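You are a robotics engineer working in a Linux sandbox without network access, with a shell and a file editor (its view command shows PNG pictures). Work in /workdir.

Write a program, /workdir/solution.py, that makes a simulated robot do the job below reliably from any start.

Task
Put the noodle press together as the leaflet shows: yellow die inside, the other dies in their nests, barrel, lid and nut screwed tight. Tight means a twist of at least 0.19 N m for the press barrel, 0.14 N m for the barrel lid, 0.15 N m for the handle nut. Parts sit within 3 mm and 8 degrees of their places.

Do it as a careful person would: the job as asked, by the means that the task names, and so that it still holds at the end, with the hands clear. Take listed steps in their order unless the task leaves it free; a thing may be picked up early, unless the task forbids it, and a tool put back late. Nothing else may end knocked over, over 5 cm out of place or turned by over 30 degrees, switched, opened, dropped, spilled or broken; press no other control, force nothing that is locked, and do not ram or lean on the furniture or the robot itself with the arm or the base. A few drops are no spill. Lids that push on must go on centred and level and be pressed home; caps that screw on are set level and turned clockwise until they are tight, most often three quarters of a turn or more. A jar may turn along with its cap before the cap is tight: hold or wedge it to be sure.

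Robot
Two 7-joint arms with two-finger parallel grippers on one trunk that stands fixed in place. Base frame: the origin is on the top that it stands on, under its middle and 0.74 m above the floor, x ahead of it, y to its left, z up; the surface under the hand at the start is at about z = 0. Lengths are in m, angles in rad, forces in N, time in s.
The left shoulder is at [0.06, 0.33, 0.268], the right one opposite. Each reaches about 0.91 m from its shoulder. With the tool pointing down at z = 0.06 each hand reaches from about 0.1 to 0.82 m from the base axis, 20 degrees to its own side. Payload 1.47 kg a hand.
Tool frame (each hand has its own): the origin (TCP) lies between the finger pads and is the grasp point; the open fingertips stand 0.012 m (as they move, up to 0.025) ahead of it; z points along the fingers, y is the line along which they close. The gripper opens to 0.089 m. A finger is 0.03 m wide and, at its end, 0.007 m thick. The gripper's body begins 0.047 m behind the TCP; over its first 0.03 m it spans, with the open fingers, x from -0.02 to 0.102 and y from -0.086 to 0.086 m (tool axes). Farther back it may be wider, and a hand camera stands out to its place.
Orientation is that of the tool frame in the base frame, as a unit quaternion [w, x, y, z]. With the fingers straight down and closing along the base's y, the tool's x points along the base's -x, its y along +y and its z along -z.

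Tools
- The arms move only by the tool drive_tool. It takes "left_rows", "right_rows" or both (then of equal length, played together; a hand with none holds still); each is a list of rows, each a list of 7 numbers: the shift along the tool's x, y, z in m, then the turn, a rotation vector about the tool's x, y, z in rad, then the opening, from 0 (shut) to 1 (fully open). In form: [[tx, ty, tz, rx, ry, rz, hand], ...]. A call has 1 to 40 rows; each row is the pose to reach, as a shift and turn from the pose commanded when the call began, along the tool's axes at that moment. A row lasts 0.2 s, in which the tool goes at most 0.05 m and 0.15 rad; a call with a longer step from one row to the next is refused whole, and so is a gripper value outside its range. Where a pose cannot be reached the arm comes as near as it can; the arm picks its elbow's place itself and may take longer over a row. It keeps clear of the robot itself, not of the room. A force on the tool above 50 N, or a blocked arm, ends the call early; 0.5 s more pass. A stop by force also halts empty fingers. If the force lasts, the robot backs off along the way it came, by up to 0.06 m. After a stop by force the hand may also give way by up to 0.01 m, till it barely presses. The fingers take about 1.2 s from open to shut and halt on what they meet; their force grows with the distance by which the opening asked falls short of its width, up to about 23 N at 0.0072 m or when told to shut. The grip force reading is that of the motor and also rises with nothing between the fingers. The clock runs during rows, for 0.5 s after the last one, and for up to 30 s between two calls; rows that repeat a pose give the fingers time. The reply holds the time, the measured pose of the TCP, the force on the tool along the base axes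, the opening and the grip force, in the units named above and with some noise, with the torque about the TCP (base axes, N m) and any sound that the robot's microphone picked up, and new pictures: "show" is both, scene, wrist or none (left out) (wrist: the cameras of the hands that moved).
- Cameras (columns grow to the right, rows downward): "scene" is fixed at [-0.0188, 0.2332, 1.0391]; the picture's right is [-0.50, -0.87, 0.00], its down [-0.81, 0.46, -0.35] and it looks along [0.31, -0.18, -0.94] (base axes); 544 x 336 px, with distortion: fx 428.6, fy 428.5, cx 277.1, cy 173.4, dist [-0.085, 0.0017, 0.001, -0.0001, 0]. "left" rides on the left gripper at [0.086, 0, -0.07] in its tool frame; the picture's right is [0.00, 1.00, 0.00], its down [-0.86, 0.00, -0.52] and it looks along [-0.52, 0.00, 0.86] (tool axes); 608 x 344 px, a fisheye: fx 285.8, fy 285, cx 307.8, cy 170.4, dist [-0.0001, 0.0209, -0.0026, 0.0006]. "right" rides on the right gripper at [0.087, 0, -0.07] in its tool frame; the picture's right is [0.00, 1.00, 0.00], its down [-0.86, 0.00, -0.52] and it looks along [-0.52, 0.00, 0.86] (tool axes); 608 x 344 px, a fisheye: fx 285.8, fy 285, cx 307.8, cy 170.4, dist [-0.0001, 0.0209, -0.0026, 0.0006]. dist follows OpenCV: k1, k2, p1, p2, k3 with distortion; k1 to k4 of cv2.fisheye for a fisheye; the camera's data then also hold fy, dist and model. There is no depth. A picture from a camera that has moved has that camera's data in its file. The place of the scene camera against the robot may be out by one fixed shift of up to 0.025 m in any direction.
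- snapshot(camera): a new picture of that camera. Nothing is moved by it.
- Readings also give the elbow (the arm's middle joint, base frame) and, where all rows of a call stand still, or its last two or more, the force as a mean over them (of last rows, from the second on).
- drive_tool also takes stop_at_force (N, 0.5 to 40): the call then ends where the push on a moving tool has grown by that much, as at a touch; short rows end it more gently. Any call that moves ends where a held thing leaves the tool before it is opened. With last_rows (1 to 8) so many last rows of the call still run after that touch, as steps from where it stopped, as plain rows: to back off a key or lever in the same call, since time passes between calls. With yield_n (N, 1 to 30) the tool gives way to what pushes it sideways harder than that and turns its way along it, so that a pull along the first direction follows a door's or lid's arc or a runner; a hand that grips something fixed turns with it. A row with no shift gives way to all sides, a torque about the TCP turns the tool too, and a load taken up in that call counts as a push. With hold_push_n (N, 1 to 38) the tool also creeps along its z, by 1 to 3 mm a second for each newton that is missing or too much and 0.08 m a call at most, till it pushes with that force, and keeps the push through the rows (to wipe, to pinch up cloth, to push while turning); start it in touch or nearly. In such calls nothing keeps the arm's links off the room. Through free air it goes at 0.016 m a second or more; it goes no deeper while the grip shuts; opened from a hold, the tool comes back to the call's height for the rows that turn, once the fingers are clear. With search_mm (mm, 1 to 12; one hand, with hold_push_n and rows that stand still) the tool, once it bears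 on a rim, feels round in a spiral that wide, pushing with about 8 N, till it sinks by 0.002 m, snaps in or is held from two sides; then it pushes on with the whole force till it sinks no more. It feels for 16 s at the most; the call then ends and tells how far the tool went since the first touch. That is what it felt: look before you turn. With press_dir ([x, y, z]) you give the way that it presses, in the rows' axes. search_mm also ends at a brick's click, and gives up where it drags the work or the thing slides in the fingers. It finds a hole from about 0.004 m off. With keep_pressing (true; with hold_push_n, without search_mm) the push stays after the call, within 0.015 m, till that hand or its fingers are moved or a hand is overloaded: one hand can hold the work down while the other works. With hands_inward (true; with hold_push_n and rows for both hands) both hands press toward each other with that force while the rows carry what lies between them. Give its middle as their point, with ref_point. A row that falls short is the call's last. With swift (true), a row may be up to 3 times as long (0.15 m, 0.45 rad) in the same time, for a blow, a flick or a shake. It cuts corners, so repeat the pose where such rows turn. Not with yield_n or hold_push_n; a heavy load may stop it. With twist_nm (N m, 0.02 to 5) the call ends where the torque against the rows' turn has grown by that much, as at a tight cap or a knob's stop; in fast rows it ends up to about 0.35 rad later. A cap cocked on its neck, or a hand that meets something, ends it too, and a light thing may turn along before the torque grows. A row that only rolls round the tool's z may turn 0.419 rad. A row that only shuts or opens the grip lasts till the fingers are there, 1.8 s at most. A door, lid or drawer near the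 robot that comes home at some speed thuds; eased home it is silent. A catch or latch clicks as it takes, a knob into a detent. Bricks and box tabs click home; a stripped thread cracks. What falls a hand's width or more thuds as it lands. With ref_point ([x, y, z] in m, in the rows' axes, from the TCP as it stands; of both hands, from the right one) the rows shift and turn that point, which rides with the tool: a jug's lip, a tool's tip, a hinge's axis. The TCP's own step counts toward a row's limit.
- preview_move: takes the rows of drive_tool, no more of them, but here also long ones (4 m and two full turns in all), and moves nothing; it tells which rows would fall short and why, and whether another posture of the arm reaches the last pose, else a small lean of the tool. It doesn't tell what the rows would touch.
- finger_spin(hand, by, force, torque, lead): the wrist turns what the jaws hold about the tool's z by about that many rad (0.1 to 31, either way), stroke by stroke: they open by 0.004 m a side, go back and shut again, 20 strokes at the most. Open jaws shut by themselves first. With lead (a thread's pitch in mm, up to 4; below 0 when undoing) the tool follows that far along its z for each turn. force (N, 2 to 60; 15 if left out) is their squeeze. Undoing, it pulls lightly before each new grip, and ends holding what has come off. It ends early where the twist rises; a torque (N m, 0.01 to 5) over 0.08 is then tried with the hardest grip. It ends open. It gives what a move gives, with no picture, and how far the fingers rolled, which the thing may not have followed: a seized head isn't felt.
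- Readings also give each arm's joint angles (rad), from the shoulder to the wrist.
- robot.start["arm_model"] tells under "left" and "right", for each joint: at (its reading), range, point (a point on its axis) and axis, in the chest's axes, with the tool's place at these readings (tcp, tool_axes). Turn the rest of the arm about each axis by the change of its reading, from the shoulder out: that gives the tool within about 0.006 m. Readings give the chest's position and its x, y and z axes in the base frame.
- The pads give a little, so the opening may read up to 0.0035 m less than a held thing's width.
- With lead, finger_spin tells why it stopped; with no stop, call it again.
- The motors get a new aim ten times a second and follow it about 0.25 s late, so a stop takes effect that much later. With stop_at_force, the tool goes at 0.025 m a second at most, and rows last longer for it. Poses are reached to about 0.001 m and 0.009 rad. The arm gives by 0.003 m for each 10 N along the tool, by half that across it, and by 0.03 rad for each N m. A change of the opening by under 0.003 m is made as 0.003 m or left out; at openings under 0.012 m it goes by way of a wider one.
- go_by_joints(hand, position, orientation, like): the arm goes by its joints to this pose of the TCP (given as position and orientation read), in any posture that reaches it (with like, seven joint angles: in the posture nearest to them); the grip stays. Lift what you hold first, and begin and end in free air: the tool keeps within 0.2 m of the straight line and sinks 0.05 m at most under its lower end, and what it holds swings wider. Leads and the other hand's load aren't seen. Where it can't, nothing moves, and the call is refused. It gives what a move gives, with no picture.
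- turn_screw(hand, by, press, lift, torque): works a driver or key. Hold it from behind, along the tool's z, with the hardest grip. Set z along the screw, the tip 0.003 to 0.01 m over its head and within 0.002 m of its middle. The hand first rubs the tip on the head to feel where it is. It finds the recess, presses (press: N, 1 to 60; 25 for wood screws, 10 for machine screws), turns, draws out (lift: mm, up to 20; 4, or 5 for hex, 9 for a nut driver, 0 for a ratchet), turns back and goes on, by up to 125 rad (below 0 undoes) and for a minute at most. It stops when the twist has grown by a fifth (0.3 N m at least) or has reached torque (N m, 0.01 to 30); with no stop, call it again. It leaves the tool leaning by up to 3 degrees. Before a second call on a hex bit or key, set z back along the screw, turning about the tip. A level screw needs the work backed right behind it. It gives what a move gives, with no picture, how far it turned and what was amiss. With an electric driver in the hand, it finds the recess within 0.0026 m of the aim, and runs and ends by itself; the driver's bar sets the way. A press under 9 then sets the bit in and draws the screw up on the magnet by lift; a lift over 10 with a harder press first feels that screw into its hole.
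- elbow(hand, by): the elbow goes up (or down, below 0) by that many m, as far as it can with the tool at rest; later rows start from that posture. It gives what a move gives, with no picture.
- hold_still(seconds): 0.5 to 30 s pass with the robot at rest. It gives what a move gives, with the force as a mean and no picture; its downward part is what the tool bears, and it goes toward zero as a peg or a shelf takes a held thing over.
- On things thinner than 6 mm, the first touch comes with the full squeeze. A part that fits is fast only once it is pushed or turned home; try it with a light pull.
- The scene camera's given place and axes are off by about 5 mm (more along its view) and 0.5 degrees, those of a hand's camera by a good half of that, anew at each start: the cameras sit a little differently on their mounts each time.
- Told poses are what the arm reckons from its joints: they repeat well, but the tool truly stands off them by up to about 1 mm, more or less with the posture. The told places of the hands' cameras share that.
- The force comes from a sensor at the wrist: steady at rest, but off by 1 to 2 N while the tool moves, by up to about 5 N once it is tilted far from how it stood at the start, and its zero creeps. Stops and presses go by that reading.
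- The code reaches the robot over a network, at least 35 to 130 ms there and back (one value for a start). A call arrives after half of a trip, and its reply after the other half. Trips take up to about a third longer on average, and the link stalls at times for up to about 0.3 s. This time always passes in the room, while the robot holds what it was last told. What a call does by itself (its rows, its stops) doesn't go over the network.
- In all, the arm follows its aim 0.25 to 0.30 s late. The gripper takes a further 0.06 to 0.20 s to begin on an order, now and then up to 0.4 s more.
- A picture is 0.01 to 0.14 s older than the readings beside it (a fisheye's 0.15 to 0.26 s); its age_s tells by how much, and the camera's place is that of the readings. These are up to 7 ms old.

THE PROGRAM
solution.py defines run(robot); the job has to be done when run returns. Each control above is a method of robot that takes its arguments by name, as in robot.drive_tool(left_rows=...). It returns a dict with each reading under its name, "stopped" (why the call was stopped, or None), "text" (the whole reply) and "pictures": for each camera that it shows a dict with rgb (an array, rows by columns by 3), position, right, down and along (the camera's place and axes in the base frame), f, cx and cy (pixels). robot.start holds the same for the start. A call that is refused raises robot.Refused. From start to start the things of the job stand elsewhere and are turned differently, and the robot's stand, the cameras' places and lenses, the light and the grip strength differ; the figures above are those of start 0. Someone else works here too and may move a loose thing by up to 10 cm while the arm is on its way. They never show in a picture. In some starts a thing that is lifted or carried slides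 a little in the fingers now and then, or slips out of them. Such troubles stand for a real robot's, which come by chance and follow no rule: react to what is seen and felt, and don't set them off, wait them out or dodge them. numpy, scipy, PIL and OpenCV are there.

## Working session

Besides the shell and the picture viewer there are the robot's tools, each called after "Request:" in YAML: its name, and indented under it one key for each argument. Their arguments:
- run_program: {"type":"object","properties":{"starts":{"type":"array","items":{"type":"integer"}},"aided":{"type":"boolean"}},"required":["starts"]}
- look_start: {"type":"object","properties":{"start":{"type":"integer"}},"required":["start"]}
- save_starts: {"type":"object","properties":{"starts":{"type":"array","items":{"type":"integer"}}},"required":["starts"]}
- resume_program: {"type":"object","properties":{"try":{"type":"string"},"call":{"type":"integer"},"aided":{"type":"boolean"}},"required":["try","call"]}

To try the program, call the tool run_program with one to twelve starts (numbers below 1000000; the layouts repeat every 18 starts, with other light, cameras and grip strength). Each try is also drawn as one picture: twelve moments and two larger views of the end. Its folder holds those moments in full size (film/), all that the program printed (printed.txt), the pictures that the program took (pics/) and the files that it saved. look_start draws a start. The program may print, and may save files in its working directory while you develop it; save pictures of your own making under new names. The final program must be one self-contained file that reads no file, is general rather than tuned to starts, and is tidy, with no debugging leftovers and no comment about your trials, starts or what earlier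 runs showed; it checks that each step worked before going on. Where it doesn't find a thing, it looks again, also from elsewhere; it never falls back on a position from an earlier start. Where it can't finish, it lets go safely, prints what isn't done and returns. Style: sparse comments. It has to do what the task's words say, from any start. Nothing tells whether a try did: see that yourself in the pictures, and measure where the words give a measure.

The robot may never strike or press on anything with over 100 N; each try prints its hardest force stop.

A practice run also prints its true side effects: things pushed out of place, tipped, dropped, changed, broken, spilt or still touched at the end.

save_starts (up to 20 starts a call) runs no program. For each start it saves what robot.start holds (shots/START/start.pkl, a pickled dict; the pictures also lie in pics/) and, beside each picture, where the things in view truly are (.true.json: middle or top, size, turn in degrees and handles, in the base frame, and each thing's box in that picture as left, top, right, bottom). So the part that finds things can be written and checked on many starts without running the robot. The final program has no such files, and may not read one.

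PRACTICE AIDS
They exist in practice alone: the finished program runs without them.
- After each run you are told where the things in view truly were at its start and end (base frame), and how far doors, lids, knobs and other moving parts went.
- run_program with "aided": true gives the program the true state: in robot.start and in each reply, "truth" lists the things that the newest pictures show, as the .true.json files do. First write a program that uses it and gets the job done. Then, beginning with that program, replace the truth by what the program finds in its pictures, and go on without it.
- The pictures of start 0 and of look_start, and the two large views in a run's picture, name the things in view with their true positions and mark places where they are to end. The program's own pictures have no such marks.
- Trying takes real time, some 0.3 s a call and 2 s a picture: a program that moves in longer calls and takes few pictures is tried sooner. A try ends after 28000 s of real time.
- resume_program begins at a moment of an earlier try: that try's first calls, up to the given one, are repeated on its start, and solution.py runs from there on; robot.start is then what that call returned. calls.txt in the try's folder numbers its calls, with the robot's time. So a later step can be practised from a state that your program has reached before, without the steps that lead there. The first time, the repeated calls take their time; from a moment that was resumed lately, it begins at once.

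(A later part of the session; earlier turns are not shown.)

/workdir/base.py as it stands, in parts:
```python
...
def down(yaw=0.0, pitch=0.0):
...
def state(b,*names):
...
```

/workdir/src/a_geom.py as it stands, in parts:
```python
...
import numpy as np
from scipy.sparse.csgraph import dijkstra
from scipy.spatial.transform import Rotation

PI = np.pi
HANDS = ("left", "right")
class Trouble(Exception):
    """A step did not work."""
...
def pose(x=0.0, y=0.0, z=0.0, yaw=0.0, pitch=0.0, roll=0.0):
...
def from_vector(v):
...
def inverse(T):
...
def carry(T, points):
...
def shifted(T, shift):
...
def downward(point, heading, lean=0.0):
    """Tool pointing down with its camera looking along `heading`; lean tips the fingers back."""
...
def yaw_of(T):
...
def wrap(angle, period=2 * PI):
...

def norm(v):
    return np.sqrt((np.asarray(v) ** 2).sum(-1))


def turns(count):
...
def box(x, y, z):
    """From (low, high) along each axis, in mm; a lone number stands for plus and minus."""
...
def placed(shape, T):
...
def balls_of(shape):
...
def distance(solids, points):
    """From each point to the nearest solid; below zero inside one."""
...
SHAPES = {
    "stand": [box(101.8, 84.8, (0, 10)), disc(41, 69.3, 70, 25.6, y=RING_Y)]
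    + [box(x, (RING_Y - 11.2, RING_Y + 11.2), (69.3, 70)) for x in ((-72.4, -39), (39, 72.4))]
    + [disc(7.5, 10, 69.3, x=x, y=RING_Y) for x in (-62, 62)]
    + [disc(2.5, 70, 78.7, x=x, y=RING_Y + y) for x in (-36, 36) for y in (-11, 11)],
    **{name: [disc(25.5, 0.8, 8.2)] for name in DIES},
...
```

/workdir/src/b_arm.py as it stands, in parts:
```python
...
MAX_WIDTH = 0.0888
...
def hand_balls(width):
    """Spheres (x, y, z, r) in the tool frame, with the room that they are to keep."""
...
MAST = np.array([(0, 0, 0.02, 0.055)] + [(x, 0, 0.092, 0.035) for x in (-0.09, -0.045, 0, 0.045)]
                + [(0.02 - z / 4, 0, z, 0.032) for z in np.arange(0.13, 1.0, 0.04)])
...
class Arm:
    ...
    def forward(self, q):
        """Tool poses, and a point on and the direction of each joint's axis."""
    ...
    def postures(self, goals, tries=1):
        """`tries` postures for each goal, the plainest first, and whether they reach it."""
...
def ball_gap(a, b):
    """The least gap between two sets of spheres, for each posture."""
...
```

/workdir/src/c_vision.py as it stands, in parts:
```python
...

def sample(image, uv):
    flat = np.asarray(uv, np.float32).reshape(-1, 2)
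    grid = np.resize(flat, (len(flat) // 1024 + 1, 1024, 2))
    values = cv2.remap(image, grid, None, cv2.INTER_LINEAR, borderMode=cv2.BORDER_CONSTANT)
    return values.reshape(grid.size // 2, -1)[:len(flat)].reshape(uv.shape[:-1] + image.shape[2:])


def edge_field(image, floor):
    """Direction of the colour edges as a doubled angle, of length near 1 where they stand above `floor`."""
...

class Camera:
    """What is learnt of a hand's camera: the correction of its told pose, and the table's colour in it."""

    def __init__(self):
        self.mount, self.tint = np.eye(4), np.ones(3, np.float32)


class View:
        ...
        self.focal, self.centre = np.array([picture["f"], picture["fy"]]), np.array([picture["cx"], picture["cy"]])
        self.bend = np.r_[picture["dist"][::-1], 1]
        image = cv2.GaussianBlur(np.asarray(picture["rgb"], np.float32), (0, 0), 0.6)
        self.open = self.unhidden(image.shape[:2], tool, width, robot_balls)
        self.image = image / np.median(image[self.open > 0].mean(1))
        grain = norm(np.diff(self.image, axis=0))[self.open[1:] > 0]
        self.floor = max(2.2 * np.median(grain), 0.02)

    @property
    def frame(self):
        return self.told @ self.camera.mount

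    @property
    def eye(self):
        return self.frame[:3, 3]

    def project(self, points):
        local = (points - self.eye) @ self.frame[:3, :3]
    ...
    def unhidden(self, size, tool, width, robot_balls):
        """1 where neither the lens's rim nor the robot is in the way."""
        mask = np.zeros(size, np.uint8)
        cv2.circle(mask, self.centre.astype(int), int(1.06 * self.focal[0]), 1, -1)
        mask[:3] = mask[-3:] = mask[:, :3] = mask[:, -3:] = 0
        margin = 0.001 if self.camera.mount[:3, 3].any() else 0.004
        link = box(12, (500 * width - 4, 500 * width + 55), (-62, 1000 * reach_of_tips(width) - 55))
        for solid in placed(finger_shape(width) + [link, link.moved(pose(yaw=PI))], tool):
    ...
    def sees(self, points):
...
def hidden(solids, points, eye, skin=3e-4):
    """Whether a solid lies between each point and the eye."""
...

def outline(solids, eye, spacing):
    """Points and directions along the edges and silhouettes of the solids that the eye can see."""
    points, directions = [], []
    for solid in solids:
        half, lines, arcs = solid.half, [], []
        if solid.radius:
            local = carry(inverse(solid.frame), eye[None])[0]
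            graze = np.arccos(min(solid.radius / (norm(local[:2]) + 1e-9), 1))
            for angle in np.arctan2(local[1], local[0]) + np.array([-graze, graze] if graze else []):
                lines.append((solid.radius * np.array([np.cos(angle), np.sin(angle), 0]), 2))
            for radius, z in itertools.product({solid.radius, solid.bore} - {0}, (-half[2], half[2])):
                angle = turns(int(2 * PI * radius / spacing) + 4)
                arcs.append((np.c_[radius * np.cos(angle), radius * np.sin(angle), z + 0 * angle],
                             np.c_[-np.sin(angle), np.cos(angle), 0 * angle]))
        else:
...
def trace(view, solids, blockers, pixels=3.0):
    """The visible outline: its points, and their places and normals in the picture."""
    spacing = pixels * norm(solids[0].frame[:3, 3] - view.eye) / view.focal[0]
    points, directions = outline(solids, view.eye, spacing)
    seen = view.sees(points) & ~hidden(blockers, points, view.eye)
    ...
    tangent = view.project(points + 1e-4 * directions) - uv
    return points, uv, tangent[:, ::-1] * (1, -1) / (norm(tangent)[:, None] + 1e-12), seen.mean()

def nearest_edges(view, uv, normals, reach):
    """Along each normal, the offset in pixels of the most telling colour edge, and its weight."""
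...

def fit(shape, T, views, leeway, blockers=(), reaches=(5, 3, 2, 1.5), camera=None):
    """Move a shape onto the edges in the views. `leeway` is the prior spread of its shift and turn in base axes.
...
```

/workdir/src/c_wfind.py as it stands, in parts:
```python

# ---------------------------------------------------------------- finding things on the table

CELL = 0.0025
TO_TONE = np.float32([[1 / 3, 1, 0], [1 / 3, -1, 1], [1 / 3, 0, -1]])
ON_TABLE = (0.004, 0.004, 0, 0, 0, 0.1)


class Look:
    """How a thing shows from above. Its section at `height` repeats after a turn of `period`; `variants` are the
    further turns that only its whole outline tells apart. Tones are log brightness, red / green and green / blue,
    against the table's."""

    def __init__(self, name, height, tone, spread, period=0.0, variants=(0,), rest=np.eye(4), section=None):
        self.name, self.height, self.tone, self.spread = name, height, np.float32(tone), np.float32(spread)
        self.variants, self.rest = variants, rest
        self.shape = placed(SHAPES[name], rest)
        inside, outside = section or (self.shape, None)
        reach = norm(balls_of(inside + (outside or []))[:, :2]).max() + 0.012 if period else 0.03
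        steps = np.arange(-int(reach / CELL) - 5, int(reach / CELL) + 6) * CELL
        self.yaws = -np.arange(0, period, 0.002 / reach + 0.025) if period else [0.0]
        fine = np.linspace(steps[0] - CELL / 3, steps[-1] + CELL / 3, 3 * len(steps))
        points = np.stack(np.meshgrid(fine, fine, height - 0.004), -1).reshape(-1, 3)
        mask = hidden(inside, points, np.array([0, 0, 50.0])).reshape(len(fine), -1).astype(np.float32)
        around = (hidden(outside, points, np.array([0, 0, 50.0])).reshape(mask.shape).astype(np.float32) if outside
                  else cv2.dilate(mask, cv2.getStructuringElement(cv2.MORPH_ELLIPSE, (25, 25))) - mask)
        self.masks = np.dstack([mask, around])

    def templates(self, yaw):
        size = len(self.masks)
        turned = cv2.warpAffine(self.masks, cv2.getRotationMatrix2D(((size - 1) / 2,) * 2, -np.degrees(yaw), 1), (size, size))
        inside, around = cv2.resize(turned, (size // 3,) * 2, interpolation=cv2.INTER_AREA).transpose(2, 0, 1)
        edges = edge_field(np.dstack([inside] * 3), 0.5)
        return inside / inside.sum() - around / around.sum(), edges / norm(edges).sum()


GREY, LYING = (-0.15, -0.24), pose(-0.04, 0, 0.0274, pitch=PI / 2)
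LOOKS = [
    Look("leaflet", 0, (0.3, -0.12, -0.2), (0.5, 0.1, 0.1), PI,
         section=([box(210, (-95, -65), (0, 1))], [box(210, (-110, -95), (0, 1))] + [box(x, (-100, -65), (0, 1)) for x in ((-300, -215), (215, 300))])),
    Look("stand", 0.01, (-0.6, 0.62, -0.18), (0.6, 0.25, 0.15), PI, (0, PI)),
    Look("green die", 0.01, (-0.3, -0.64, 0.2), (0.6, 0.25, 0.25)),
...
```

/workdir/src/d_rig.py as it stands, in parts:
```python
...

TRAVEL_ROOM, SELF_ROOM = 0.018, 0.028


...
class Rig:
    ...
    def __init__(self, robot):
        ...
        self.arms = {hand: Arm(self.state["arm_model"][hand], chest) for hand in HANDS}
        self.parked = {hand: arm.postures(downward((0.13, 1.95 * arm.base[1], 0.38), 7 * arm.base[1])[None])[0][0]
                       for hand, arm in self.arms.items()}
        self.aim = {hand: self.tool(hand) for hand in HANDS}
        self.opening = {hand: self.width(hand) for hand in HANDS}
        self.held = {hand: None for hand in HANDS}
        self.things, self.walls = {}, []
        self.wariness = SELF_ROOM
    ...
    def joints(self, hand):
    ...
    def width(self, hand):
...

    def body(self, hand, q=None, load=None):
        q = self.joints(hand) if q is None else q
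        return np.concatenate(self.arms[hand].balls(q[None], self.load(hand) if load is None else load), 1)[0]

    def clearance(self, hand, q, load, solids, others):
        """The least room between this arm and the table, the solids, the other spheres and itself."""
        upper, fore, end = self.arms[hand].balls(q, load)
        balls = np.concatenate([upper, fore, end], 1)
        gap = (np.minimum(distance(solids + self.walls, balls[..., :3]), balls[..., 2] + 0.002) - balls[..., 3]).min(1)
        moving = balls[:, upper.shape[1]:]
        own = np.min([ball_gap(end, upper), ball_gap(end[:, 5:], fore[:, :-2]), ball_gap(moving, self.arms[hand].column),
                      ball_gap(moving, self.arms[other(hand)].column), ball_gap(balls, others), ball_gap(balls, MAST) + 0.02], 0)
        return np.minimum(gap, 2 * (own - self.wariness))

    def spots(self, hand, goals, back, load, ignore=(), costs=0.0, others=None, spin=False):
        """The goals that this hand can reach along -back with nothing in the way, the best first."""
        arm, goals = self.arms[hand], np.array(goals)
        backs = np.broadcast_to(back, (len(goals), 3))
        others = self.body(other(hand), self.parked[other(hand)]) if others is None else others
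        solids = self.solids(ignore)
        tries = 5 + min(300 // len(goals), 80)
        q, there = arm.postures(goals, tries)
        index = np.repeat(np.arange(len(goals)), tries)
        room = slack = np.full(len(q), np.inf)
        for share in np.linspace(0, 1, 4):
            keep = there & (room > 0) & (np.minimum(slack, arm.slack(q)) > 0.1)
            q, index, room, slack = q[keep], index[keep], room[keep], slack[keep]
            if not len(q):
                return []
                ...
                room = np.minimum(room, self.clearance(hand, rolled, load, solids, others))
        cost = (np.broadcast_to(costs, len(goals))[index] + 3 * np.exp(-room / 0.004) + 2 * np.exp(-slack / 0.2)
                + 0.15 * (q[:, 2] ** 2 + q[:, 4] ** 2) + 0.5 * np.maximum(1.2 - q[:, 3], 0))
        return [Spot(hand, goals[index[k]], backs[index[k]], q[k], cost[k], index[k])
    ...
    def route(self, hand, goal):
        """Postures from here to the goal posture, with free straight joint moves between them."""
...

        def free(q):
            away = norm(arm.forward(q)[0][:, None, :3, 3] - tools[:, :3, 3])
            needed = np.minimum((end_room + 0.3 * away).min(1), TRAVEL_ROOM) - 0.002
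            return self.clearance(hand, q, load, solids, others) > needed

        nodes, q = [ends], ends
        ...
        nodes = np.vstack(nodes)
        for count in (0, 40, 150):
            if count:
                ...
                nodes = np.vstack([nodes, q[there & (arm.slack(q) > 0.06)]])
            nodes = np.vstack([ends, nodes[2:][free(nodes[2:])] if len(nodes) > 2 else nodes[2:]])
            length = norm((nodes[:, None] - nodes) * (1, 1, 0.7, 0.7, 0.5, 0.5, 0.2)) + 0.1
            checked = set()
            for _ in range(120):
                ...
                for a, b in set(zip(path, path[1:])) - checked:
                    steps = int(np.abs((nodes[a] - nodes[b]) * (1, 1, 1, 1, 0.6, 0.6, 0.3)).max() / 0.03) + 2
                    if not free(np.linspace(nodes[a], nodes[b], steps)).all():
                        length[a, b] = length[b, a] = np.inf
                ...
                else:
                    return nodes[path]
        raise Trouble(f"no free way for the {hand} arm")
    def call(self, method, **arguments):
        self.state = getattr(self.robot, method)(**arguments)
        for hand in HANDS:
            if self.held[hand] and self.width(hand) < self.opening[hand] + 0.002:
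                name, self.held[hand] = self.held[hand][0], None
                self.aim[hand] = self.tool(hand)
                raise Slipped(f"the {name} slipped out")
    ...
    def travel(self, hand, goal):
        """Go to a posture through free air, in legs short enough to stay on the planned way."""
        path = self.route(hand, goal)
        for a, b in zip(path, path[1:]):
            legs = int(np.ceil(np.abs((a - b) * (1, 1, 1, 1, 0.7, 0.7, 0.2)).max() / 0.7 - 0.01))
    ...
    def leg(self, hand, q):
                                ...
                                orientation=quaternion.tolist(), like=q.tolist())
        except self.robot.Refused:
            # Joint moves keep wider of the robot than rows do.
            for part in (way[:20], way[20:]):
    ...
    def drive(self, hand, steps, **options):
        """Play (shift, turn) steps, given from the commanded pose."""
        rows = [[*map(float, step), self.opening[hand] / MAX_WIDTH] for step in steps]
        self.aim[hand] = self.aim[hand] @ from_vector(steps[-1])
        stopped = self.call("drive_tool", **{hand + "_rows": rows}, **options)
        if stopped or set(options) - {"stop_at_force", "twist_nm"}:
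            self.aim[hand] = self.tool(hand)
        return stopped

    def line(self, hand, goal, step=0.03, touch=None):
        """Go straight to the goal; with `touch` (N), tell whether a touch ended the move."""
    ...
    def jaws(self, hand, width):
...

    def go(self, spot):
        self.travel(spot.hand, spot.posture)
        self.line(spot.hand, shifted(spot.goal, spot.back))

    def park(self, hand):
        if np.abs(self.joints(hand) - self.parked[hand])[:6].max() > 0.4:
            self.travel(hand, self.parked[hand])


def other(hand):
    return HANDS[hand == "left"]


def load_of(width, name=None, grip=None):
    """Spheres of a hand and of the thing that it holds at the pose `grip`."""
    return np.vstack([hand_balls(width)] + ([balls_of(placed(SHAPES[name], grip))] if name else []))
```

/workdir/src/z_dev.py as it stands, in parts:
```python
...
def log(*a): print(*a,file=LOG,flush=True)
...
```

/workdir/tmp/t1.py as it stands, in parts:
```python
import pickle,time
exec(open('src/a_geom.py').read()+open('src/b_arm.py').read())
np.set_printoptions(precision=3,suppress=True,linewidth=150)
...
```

```bash
cd /workdir && python3 - <<'E'
import re
# ---- geometry
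s=open('src/a_geom.py').read()
s=s.replace("from scipy.sparse.csgraph import dijkstra\n","from scipy.optimize import linear_sum_assignment\nfrom scipy.sparse.csgraph import dijkstra\nfrom scipy.spatial import Delaunay\n")
s=s.replace('''def norm(v):''','''def aligned(T, like, period):
    """T turned about its own z by whole periods (with 0, freely), as near as it gets to `like`."""
    turn = yaw_of(inverse(T) @ like)
    return T @ pose(yaw=turn - wrap(turn, period) if period else turn)


def norm(v):''')
s+='''BEHIND_LEAFLET = [box(3000, (97, 3000), (-800, 2000)), box(210, (-90, 97), (0, 8)), box(210, (-45, 97), (0, 90)),
                  box(210, (0, 97), (0, 175))]
'''
open('src/a_geom.py','w').write(s)

# ---- vision
s=open('src/c_vision.py').read()
a=s.index('class Camera:'); b=s.index('    @property\n    def frame')
s=s[:a]+'''def balanced(image, mask):
    """The picture, divided by the colour that the table has in it."""
    pixels = image[mask > 0][::7] + 1
    tint = WOOD * np.median(pixels)
    for _ in range(2):
        like = norm((np.log(pixels / tint) @ TO_TONE)[:, 1:]) < 0.13
        if like.sum() > 500:
            tint = np.median(pixels[like], 0)
    return image / tint


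class View:
    """A picture of a hand's fisheye camera. `mount` corrects the camera's told pose; its views share it."""

    def __init__(self, picture, mount, tool, width, robot_balls):
        self.mount, self.told = mount, pose(*picture["position"])
        self.told[:3, :3] = np.array([picture["right"], picture["down"], picture["along"]]).T
        self.focal, self.centre = np.array([picture["f"], picture["fy"]]), np.array([picture["cx"], picture["cy"]])
        self.bend = np.r_[picture["dist"][::-1], 1]
        image = cv2.GaussianBlur(np.asarray(picture["rgb"], np.float32), (0, 0), 0.6)
        self.open = self.unhidden(image.shape[:2], tool, width, robot_balls)
        self.image = balanced(image, self.open)
        grain = norm(np.diff(self.image, axis=0))[self.open[1:] > 0]
        self.floor = max(2.2 * np.median(grain), 0.02)

'''+s[b:]
s=s.replace("self.told @ self.camera.mount","self.told @ self.mount").replace("self.camera.mount[:3, 3].any()","self.mount[:3, 3].any()")
s=s.replace("def sample(image, uv):",'''WOOD = np.float32([1.21, 1, 0.71])
TO_TONE = np.float32([[1 / 3, 1, 0], [1 / 3, -1, 1], [1 / 3, 0, -1]])


def sample(image, uv):''')
s=s.replace("def outline(solids, eye, spacing):","def outline(solids, eye, angle):")
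s=s.replace('''silhouettes of the solids that the eye can see."""''','''silhouettes that the eye can see, about `angle` apart."""''')
s=s.replace("        half, lines, arcs = solid.half, [], []\n","        half, lines, arcs = solid.half, [], []\n        spacing = angle * norm(solid.frame[:3, 3] - eye)\n")
s=s.replace("for angle in np.arctan2(local[1], local[0])","for side in np.arctan2(local[1], local[0])").replace("np.array([np.cos(angle), np.sin(angle), 0]), 2))","np.array([np.cos(side), np.sin(side), 0]), 2))")
s=s.replace('''                angle = turns(int(2 * PI * radius / spacing) + 4)
                arcs.append((np.c_[radius * np.cos(angle), radius * np.sin(angle), z + 0 * angle],
                             np.c_[-np.sin(angle), np.cos(angle), 0 * angle]))''','''                a = turns(int(2 * PI * radius / spacing) + 4)
                arcs.append((np.c_[radius * np.cos(a), radius * np.sin(a), z + 0 * a], np.c_[-np.sin(a), np.cos(a), 0 * a]))''')
s=s.replace('''    spacing = pixels * norm(solids[0].frame[:3, 3] - view.eye) / view.focal[0]
    points, directions = outline(solids, view.eye, spacing)''','''    points, directions = outline(solids, view.eye, pixels / view.focal[0])''')
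s=s.replace(" / (norm(tangent)[:, None] + 1e-12), seen.mean()"," / (norm(tangent)[:, None] + 1e-12)")
s=s[:s.index("def fit(")]+'''def fit(shape, T, views, leeway, blockers=(), reaches=(5, 3, 2, 1.5), axes=np.eye(3), mount=None):
    """Move a shape onto the edges in the views; gives its pose and the share of its outline that shows as edges.
    `leeway` is the likely error of its shift and turn along `axes`. Given the views' `mount`, that is corrected too."""
    spread = np.r_[leeway, (0,) * 6 if mount is None else (0.003,) * 3 + (0.006,) * 3] + 1e-9
    total, support = np.zeros(12), 0.0
    for reach in reaches:
        rows, offsets, weights = [], [], []
        for view in views:
            points, uv, normals = trace(view, placed(shape, T), blockers)
            pull = np.stack([((view.project(points + 1e-5 * axis) - uv) * normals).sum(1) for axis in np.eye(3)], 1) / 1e-5
            R = view.frame[:3, :3]
            rows.append(np.c_[pull @ axes, np.cross(points - T[:3, 3], pull) @ axes, -pull @ R, np.cross(view.eye - points, pull) @ R])
            offset, weight = nearest_edges(view, uv, normals, reach)
            offsets.append(offset)
            weights.append(weight)
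        J, offset, weight = np.vstack(rows), np.concatenate(offsets), np.concatenate(weights)
        if len(J) < 10:
            return T, 0.0
        step = np.zeros(12)
        for scale in np.linspace(0.7, 0.3, 5) * reach:
            trust = weight / (1 + ((offset - J @ step) / scale) ** 2) ** 2 / 4
            step = np.linalg.solve((J.T * trust) @ J + np.diag(spread ** -2.0), J.T @ (trust * offset) - total / spread ** 2)
        support = np.mean(weight * np.exp(-0.5 * (offset - J @ step) ** 2 / 0.8 ** 2))
        total += step
        T = shifted(from_vector(np.r_[0, 0, 0, axes @ step[3:6]]) @ shifted(T, -T[:3, 3]), T[:3, 3] + axes @ step[:3])
        if mount is not None:
            mount[:] = mount @ from_vector(step[6:])
    return T, support


def best_fit(shape, guesses, views, leeway, blockers=(), axes=np.eye(3)):
    T = max((fit(shape, T, views, leeway, blockers, (4, 2), axes) for T in guesses), key=lambda result: result[1])[0]
    return fit(shape, T, views, leeway, blockers, (2, 1.5), axes)
'''
open('src/c_vision.py','w').write(s)

open('src/c_wfind.py','w').write('''

# ---------------------------------------------------------------- finding things on the table

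CELL = 0.0025
ON_TABLE = (0.004, 0.004, 0, 0, 0, 0.1)


class Look:
    """How a thing that lies at `rest` shows from above. Its section at `height` repeats after a turn of `period`;
    `variants` are poses that only its whole outline tells apart. A tone is the log of brightness, red / green and
    green / blue against the table's, each with its spread; `usual` is the score of a plain sighting."""

    def __init__(self, name, usual, height, tone, period=0.0, variants=(np.eye(4),), rest=np.eye(4), section=None):
        self.name, self.usual, self.height, self.variants, self.rest = name, usual, height, variants, rest
        self.tone, self.spread = np.float32(tone).T
        self.shape = placed(SHAPES[name], rest)
        inside, outside = section or (self.shape, [])
        reach = norm(balls_of(inside + outside)[:, :2]).max() + 0.012 if period else 0.03
        self.yaws = -np.arange(0, period, 0.002 / reach + 0.025) if period else [0.0]
        count = 3 * int(reach / CELL) + 16
        steps = np.arange(-count, count + 1) * CELL / 3
        points = np.dstack(np.meshgrid(steps, steps, height - 0.004)).reshape(-1, 3)
        mask, around = (np.float32(hidden(solids, points, np.array([0, 0, 50.0]))).reshape(len(steps), -1)
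                        for solids in (inside, outside))
        if not outside:
            around = cv2.dilate(mask, cv2.getStructuringElement(cv2.MORPH_ELLIPSE, (25, 25))) - mask
        self.masks = np.dstack([mask, around])

    def templates(self, yaw):
        size = len(self.masks)
        turned = cv2.warpAffine(self.masks, cv2.getRotationMatrix2D((size // 2,) * 2, -np.degrees(yaw), 1), (size, size))
        inside, around = cv2.resize(turned, (size // 3,) * 2, interpolation=cv2.INTER_AREA).transpose(2, 0, 1)
        edges = edge_field(np.dstack([inside] * 3), 0.5)
        return inside / inside.sum() - around / around.sum(), edges / norm(edges).sum()


GREY, DARK = [(-0.15, 0.08), (-0.24, 0.1)], [(-0.95, 0.45), (-0.14, 0.1), (-0.22, 0.15)]
RED = [(-0.55, 0.6), (0.46, 0.18), (-0.03, 0.15)]
LEAFLET_FOOT = [box(210, (-95, -65), (0, 1))], [box(210, (-110, -95), (0, 1))] + [box(x, (-100, -65), (0, 1)) for x in ((-300, -215), (215, 300))]
LOOKS = [
    Look("leaflet", 0.5, 0, [(0.3, 0.5), (-0.12, 0.1), (-0.2, 0.1)], PI, section=LEAFLET_FOOT),
    Look("stand", 0.4, 0.01, [(-0.6, 0.6), (0.62, 0.25), (-0.18, 0.15)], PI, [pose(), pose(yaw=PI)]),
    Look("green die", 0.4, 0.01, [(-0.3, 0.6), (-0.64, 0.25), (0.2, 0.25)]),
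    Look("orange die", 0.4, 0.01, [(-0.2, 0.6), (0.39, 0.13), (0.33, 0.25)]),
    Look("blue die", 0.4, 0.01, [(-0.2, 0.6), (-0.55, 0.2), (-0.68, 0.2)]),
    Look("yellow die", 0.4, 0.01, [(-0.1, 0.6), (0.05, 0.12), (0.8, 0.35)]),
    Look("gasket", 0.33, 0.018, RED, rest=pose(z=0.014)),
    Look("plunger", 0.45, 0.01, [(0.25, 0.4), *GREY]),
    Look("buffer ring", 0.45, 0.01, DARK),
    Look("nut", 0.55, 0.018, DARK),
    Look("lid", 0.45, 0.018, [(0.1, 0.7), *GREY]),
    Look("holder", 0.28, 0.03, [(0, 0.7), (-0.11, 0.08), (-0.18, 0.1)], variants=[pose(yaw=a) for a in turns(24)[:12]]),
    Look("barrel", 0.33, 0.03, [(0.1, 0.7), *GREY], PI, rest=pose(-0.04, 0, 0.0274, pitch=PI / 2),
         variants=[pose(x, yaw=a + b) for x in (-0.004, 0, 0.004) for a in (0, PI) for b in (-0.15, 0, 0.15)]),
    Look("handle", 0.42, 0.018, [(-0.3, 0.4), (0.14, 0.07), (0.14, 0.1)], PI),
]


def sharpness(view, points):
    """How much of the picture a level patch at each point takes."""
    ray = view.eye - points
    return view.sees(points) * np.maximum(ray[..., 2], 0) / norm(ray) ** 3


def best_views(views, point, count=4):
    around = point + 0.02 * np.array([(1, 0, 0), (0, 1, 0), (-1, 0, 0), (0, -1, 0), (0, 0, 0)])
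    merits = np.array([sharpness(view, around).mean() for view in views])
    return [views[k] for k in np.argsort(-merits)[:count] if merits[k] > 0.2 * merits.max()]


class Plan:
    """The views, laid onto level planes round a centre."""

    def __init__(self, views, centre, half):
        self.views, self.layers = views, {}
        self.grid = np.dstack(np.meshgrid(*(np.arange(c - h, c + h, CELL) for c, h in zip(centre, half)), 0.0))

    def layer(self, height):
        if height not in self.layers:
            points, weights, tones, edges = self.grid + (0, 0, height), [], [], 0
            for view in self.views:
                merit = cv2.erode(np.float32(sharpness(view, points)), np.ones((3, 3)))
                image = sample(view.image, view.project(points))
                weights.append(merit)
                tones.append(np.log((image + 0.1) / 1.1) @ TO_TONE)
                edges += merit[..., None] * edge_field(image, view.floor * np.sqrt(merit + 1) * CELL * view.focal[0])
            total = sum(weights) + 0.1
            self.layers[height] = [w / total for w in weights], tones, edges / total[..., None]
        return self.layers[height]

    def proposals(self, look, taken, count):
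        """The likeliest poses off the solids `taken`, and how well the colour stands out at each."""
        weights, tones, edges = self.layer(look.height)
        likeness = sum(w * np.exp((tone - look.tone) ** 2 @ (-0.5 / look.spread ** 2)) for w, tone in zip(weights, tones))
        best = np.full((3,) + likeness.shape, -1.0, np.float32)
        for yaw in look.yaws:
            patch, rim = look.templates(yaw)
            colour, *lines = (cv2.filter2D(image, -1, template, borderType=cv2.BORDER_CONSTANT) for image, template
                              in ((likeness, patch), (edges[..., 0], rim[..., 0]), (edges[..., 1], rim[..., 1])))
            merit = colour + sum(lines)
            better = merit > best[0]
            best[0][better], best[1][better], best[2][better] = merit[better], colour[better], yaw
        peaks = (best[0] == cv2.dilate(best[0], np.ones((13, 13)))) & (best[1] > 0.04)
        found = np.c_[best[:, peaks].T, self.grid[peaks]]
        found = found[distance(taken, found[:, 3:] + (0, 0, 0.005)) > 0.008]
        return [(pose(x, y, 0, yaw), colour) for _, colour, yaw, x, y, _ in found[np.argsort(-found[:, 0])[:count]]]

    def find(self, names, taken):
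        """The poses of those of the named things that show well enough; no two share a place."""
        places, best = [], {}
        for look in (look for look in LOOKS if look.name in names):
            for T, colour in self.proposals(look, taken, 4):
                views = best_views(self.views, T[:3, 3] + (0, 0, look.height))
                if not views:
                    continue
                T, support = best_fit(look.shape, [T @ variant for variant in look.variants], views, ON_TABLE, taken)
                places.append(T[:3, 3])
                key = names.index(look.name), np.argmax(norm(places - T[:3, 3]) < 0.035)
                sighting = support * np.sqrt(colour) / look.usual, T @ look.rest
                best[key] = max(sighting, best.get(key, sighting), key=lambda s: s[0])
        scores = np.zeros((len(names), len(places)))
        for key, (score, _) in best.items():
            scores[key] = score * (score > 0.55)
        return {names[i]: best[i, j][1] for i, j in zip(*linear_sum_assignment(-scores)) if scores[i, j]}
''')

# ---- rig
s=open('src/d_rig.py').read()
s=s.replace('''TRAVEL_ROOM, SELF_ROOM = 0.018, 0.028
''','''class Refusal(Trouble):
    """The robot turned a call down."""


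TRAVEL_HEIGHT, SELF_ROOM = 0.15, 0.028
''')
s=s.replace('''        self.parked = {hand: arm.postures(downward((0.13, 1.95 * arm.base[1], 0.38), 7 * arm.base[1])[None])[0][0]
                       for hand, arm in self.arms.items()}
''','''        self.parked = {hand: self.joints(hand) for hand in HANDS}
        self.mounts = {hand: np.eye(4) for hand in HANDS}
''')
s=s.replace('''        self.held = {hand: None for hand in HANDS}
''','''        self.held, self.way_out = dict.fromkeys(HANDS), dict.fromkeys(HANDS)
''')
a=s.index("    def body(self"); b=s.index("    def spots(self")
s=s[:a]+'''    def body(self, hand, q=None, load=None):
        """Spheres of an arm, for the other one to keep off; the fingers may come close."""
        q, load = self.joints(hand) if q is None else q, self.load(hand) if load is None else load
        load = load - np.outer(load[:, 2] > -0.035, (0, 0, 0, self.wariness))
        return np.concatenate(self.arms[hand].balls(np.atleast_2d(q), load), 1).reshape(-1, 4)

    def view(self, hand):
        """The hand's picture in the last reply."""
        own, far = (self.arms[h].balls(self.joints(h)[None], hand_balls(self.width(h))) for h in (hand, other(hand)))
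        balls = np.vstack([np.concatenate(own[:2] + far, 1)[0], MAST, *(arm.column for arm in self.arms.values())])
        return View(self.state["pictures"][hand], self.mounts[hand], self.tool(hand), self.width(hand), balls)

    def look(self, hand):
        self.drive(hand, np.zeros((1, 6)), show="wrist")
        return self.view(hand)

    def clearance(self, hand, q, load, solids, others):
        """The least room between this arm and the table, the solids, the other spheres and itself."""
        upper, fore, end = self.arms[hand].balls(q, load)
        balls = np.concatenate([upper, fore, end], 1)
        table = balls[..., 2] + np.where(balls[..., 3] < 0.013, 0.02, -0.004)
        gap = (np.minimum(distance(solids + self.walls, balls[..., :3]), table) - balls[..., 3]).min(1)
        moving = balls[:, upper.shape[1]:]
        own = np.min([ball_gap(end, upper), ball_gap(end[:, 5:], fore[:, :-2]), ball_gap(moving, self.arms[hand].column),
                      ball_gap(moving, self.arms[other(hand)].column), ball_gap(balls, others), ball_gap(balls, MAST) + 0.02], 0)
        return np.minimum(gap, 2 * (own - self.wariness))

'''+s[b:]
s=s.replace("+ 3 * np.exp(-room / 0.004) + 2 * np.exp(-slack / 0.2)\n                +","+ 3 * np.exp(-room / 0.004) + np.exp(-room / 0.02)\n                + 2 * np.exp(-slack / 0.2) +")
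s=s.replace('''        def free(q):
            away = norm(arm.forward(q)[0][:, None, :3, 3] - tools[:, :3, 3])
            needed = np.minimum((end_room + 0.3 * away).min(1), TRAVEL_ROOM) - 0.002
            return self.clearance(hand, q, load, solids, others) > needed
''','''        def lowest(T):
            return (carry(T, load[:, :3])[..., 2] - load[:, 3]).min(1)

        def free(q):
            T = arm.forward(q)[0]
            away = T[:, None, :3, 3] - tools[:, :3, 3]
            needed = np.minimum((end_room + 0.3 * norm(away)).min(1), room) - 0.002
            height = np.minimum((lowest(tools) + norm(away[..., :2])).min(1), TRAVEL_HEIGHT) - 0.01
            return (self.clearance(hand, q, load, solids, others) > needed) & (lowest(T) > height)
''')
s=s.replace("for count in (0, 40, 150):","for count, room in ((0, 0.035), (40, 0.035), (60, 0.018), (150, 0.012)):")
s=s.replace('''            nodes = np.vstack([ends, nodes[2:][free(nodes[2:])] if len(nodes) > 2 else nodes[2:]])
            length = norm((nodes[:, None] - nodes) * (1, 1, 0.7, 0.7, 0.5, 0.5, 0.2)) + 0.1
''','''            stops = nodes[free(nodes) | (np.arange(len(nodes)) < 2)]
            length = norm((stops[:, None] - stops) * (1, 1, 0.7, 0.7, 0.5, 0.5, 0.2)) + 0.1
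''')
s=s.replace("np.abs((nodes[a] - nodes[b])","np.abs((stops[a] - stops[b])").replace("np.linspace(nodes[a], nodes[b], steps)","np.linspace(stops[a], stops[b], steps)").replace("return nodes[path]","return stops[path]")
s=s.replace('''        self.state = getattr(self.robot, method)(**arguments)
''','''        try:
            self.state = getattr(self.robot, method)(**arguments)
        except self.robot.Refused as refusal:
            raise Refusal(str(refusal)) from refusal
''')
s=s.replace("        except self.robot.Refused:\n            # Joint","        except Refusal:\n            # Joint")
s=s.replace('''        self.aim[hand] = self.aim[hand] @ from_vector(steps[-1])
        stopped = self.call("drive_tool", **{hand + "_rows": rows}, **options)
        if stopped or set(options) - {"stop_at_force", "twist_nm"}:
            self.aim[hand] = self.tool(hand)
        return stopped
''','''        stopped = self.call("drive_tool", **{hand + "_rows": rows}, **options)
        astray = stopped or "hold_push_n" in options
        self.aim[hand] = self.tool(hand) if astray else self.aim[hand] @ from_vector(steps[-1])
        return stopped
''')
s=s.replace('''        path = self.route(hand, goal)
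''','''        self.withdraw(hand)
        path = self.route(hand, goal)
''')
s=s[:s.index("    def go(self, spot):")]+'''    def go(self, spot):
        self.travel(spot.hand, spot.posture)
        self.way_out[spot.hand] = spot.goal[:3, 3] + spot.back

    def withdraw(self, hand):
        """Back straight out to where the last approach began."""
        point, self.way_out[hand] = self.way_out[hand], None
        if point is not None and norm(point - self.aim[hand][:3, 3]) > 0.003:
            self.line(hand, shifted(self.aim[hand], point - self.aim[hand][:3, 3]))

    def choose_parks(self):
        """Each arm waits folded, out to its own side and off the wall."""
        for hand, arm in self.arms.items():
            bearings = np.radians([77, 95, 115, 135, 155, 55]) * np.sign(arm.base[1])
            q = arm.postures(np.array([downward((*arm.base + 0.3 * np.array([np.cos(a), np.sin(a)]), 0.38), a) for a in bearings]))[0]
            room = self.clearance(hand, q, hand_balls(MAX_WIDTH), self.solids(), MAST)
            self.parked[hand] = q[np.argmax(np.minimum(room, 0.04))]

    def park(self, hand):
        if np.abs(self.joints(hand) - self.parked[hand])[:6].max() > 0.4:
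            self.travel(hand, self.parked[hand])
'''+s[s.index("\n\ndef other(hand)"):]
open('src/d_rig.py','w').write(s)
E
cat > src/e_scene.py <<'E'


# ---------------------------------------------------------------- knowing where things are

WHOLE_TABLE = (0.33, 0), (0.6, 0.9)


class Scene(Rig):
    """A rig that looks for the things and keeps track of them."""

    def find(self, names, views, region=WHOLE_TABLE):
        """Note where the named things are in these views; gives those not seen."""
        beneath = ["rest"] * ("gasket" in names)
        found = Plan(views, *region).find(names, self.solids(names + beneath) + self.walls)
        self.things.update(found)
        if "gasket" in found and found["gasket"][2, 3] > 0.01:
            x, y = found["gasket"][:2, 3]
            rest = best_fit(SHAPES["rest"], [pose(x, y, 0, yaw) for yaw in turns(32)[:16]], best_views(views, np.array([x, y, 0.01])),
                            ON_TABLE, self.solids(["rest"]))[0]
            self.things.update(rest=rest, gasket=aligned(found["gasket"], rest, 0))
        return [name for name in names if name not in found]

    def views_from(self, stations, hands=HANDS):
        """A picture from each station that an arm can reach; a station is a list of tool poses, any of which will do."""
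        best = {}
        for hand in hands:
            for spot in self.spots(hand, np.concatenate(stations), np.zeros(3), self.load(hand)):
                station = spot.index // len(stations[0])
                best[station] = min(spot, best.get(station, spot), key=lambda s: s.cost)
        views = []
        for hand in hands:
            for station in sorted(k for k in best if best[k].hand == hand):
                try:
                    self.park(other(hand))
                    self.go(best[station])
                    views.append(self.look(hand))
                except Trouble as trouble:
                    print("a viewpoint was left out:", trouble)
        return views

    def views_round(self, point, heights, hands=HANDS):
        """Pictures of one place, from as many sides as there are heights."""
        return self.views_from([[downward((*point[:2], z), side + turn) for turn in (0, -0.4, 0.4)]
                                for side, z in zip(turns(len(heights)), heights)], hands)

    def views_of_table(self, rows):
        """Pictures from rows (distance before the leaflet, places along the table, heading, lean)."""
        return self.views_from([[self.things["leaflet"] @ downward((along, -before - shift, 0.33), heading, lean) for shift in (0, -0.05, 0.05)]
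                                for before, places, heading, lean in rows for along in places])

    def note_wall(self, views):
        """The leaflet stands with its back to the wall."""
        self.walls = []
        if self.find(["leaflet"], views):
            return False
        self.walls = placed(BEHIND_LEAFLET, self.things["leaflet"])
        self.choose_parks()
        return True

    def find_wall(self):
        """Until the wall is known, the hands only rise, draw in and turn on the spot."""
        views = [self.view(hand) for hand in HANDS]
        for turn in (0, 0.7, -1.4):
            for hand in HANDS:
                self.jaws(hand, 0)
                tool = self.aim[hand]
                inward = self.arms[hand].base - tool[:2, 3]
                shift = np.r_[inward * max(1 - 0.36 / norm(inward), 0), max(0.36 - tool[2, 3], 0)]
                self.line(hand, shifted(tool, shift) @ pose(yaw=turn))
                views.append(self.look(hand))
            if self.note_wall(views):
                return views
        raise Trouble("the leaflet is not to be seen")

    def calibrate(self):
        """Correct each camera's mount from pictures of the stand; gives those pictures."""
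        views = []
        for hand in HANDS[::-1]:
            own = self.views_round(self.things["stand"][:3, 3], (0.18, 0.25, 0.18, 0.25), [hand])
            if len(own) > 1:
                fit(SHAPES["stand"], self.things["stand"], own, (0.01, 0.01, 0.0005, 0.002, 0.002, 0.05),
                    reaches=(8, 5, 3, 2, 1.5), mount=self.mounts[hand])
            views += own
        if views:
            self.things["stand"] = fit(SHAPES["stand"], self.things["stand"], views, ON_TABLE)[0]
        return views

    def sweeps(self):
        """Pictures of the whole table, then of its borders."""
        places = np.array([-0.42, -0.14, 0.14, 0.42])
        yield self.views_of_table([(0.3, places, 0, 0.35), (0.3, places[::-1], PI, 0.35), (0.3, (-0.2, 0.2), -PI / 2, 0.2)])
        yield self.views_of_table([(0.15, 1.4 * places, PI / 2, 0.3), (0.5, 1.4 * places[::-1], -PI / 2, 0.4), (0.7, places, 0, 0.4)])

    def survey(self, names):
        views = self.find_wall()
        for more in self.sweeps():
            views += more
            if "stand" not in self.things and not self.find(["stand"], views):
                views += self.calibrate()
                self.things["leaflet"] = fit(SHAPES["leaflet"], self.things["leaflet"], views, ON_TABLE)[0]
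            if "stand" in self.things and not self.find([name for name in names if name not in self.things], views):
                break
        if "stand" not in self.things:
            raise Trouble("the stand is not to be seen")
        self.spread = Delaunay([T[:2, 3] for T in self.things.values()] + [arm.base for arm in self.arms.values()])

    def search(self, name):
        """Look for a thing round where it was, and then everywhere."""
        last = self.things.pop(name, None)
        if last is not None and not self.find([name], self.views_round(last[:3, 3], (0.27, 0.27, 0.27)), (last[:2, 3], (0.25, 0.25))):
            return
        views = []
        for more in self.sweeps():
            views += more
            if not self.find([name], views):
                return
        raise Trouble(f"the {name} is not to be seen")

    def free_places(self, name, radius):
        """Points on the table with room for a thing, the nearest to where it lies first."""
        points = np.dstack(np.meshgrid(np.arange(0.16, 0.6, 0.03), np.arange(-0.6, 0.6, 0.03), 0.005)).reshape(-1, 3)
        room = distance(self.solids([name]) + self.walls, points) - radius
        reach = np.min([norm(points[:, :2] - arm.base) for arm in self.arms.values()], 0)
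        cost = norm(points - self.things[name][:3, 3]) + 0.4 * np.exp(-room / 0.04) + 2 * np.maximum(0.33 - reach, 0)
        usable = (room > 0.02) & (reach > 0.22) & (self.spread.find_simplex(points[:, :2]) >= 0)
        places = []
        for point in points[usable][np.argsort(cost[usable])]:
            if all(norm(point[:2] - place) > 0.08 for place in places):
                places.append(point[:2])
        return places
E
```

```text
(no output)
```

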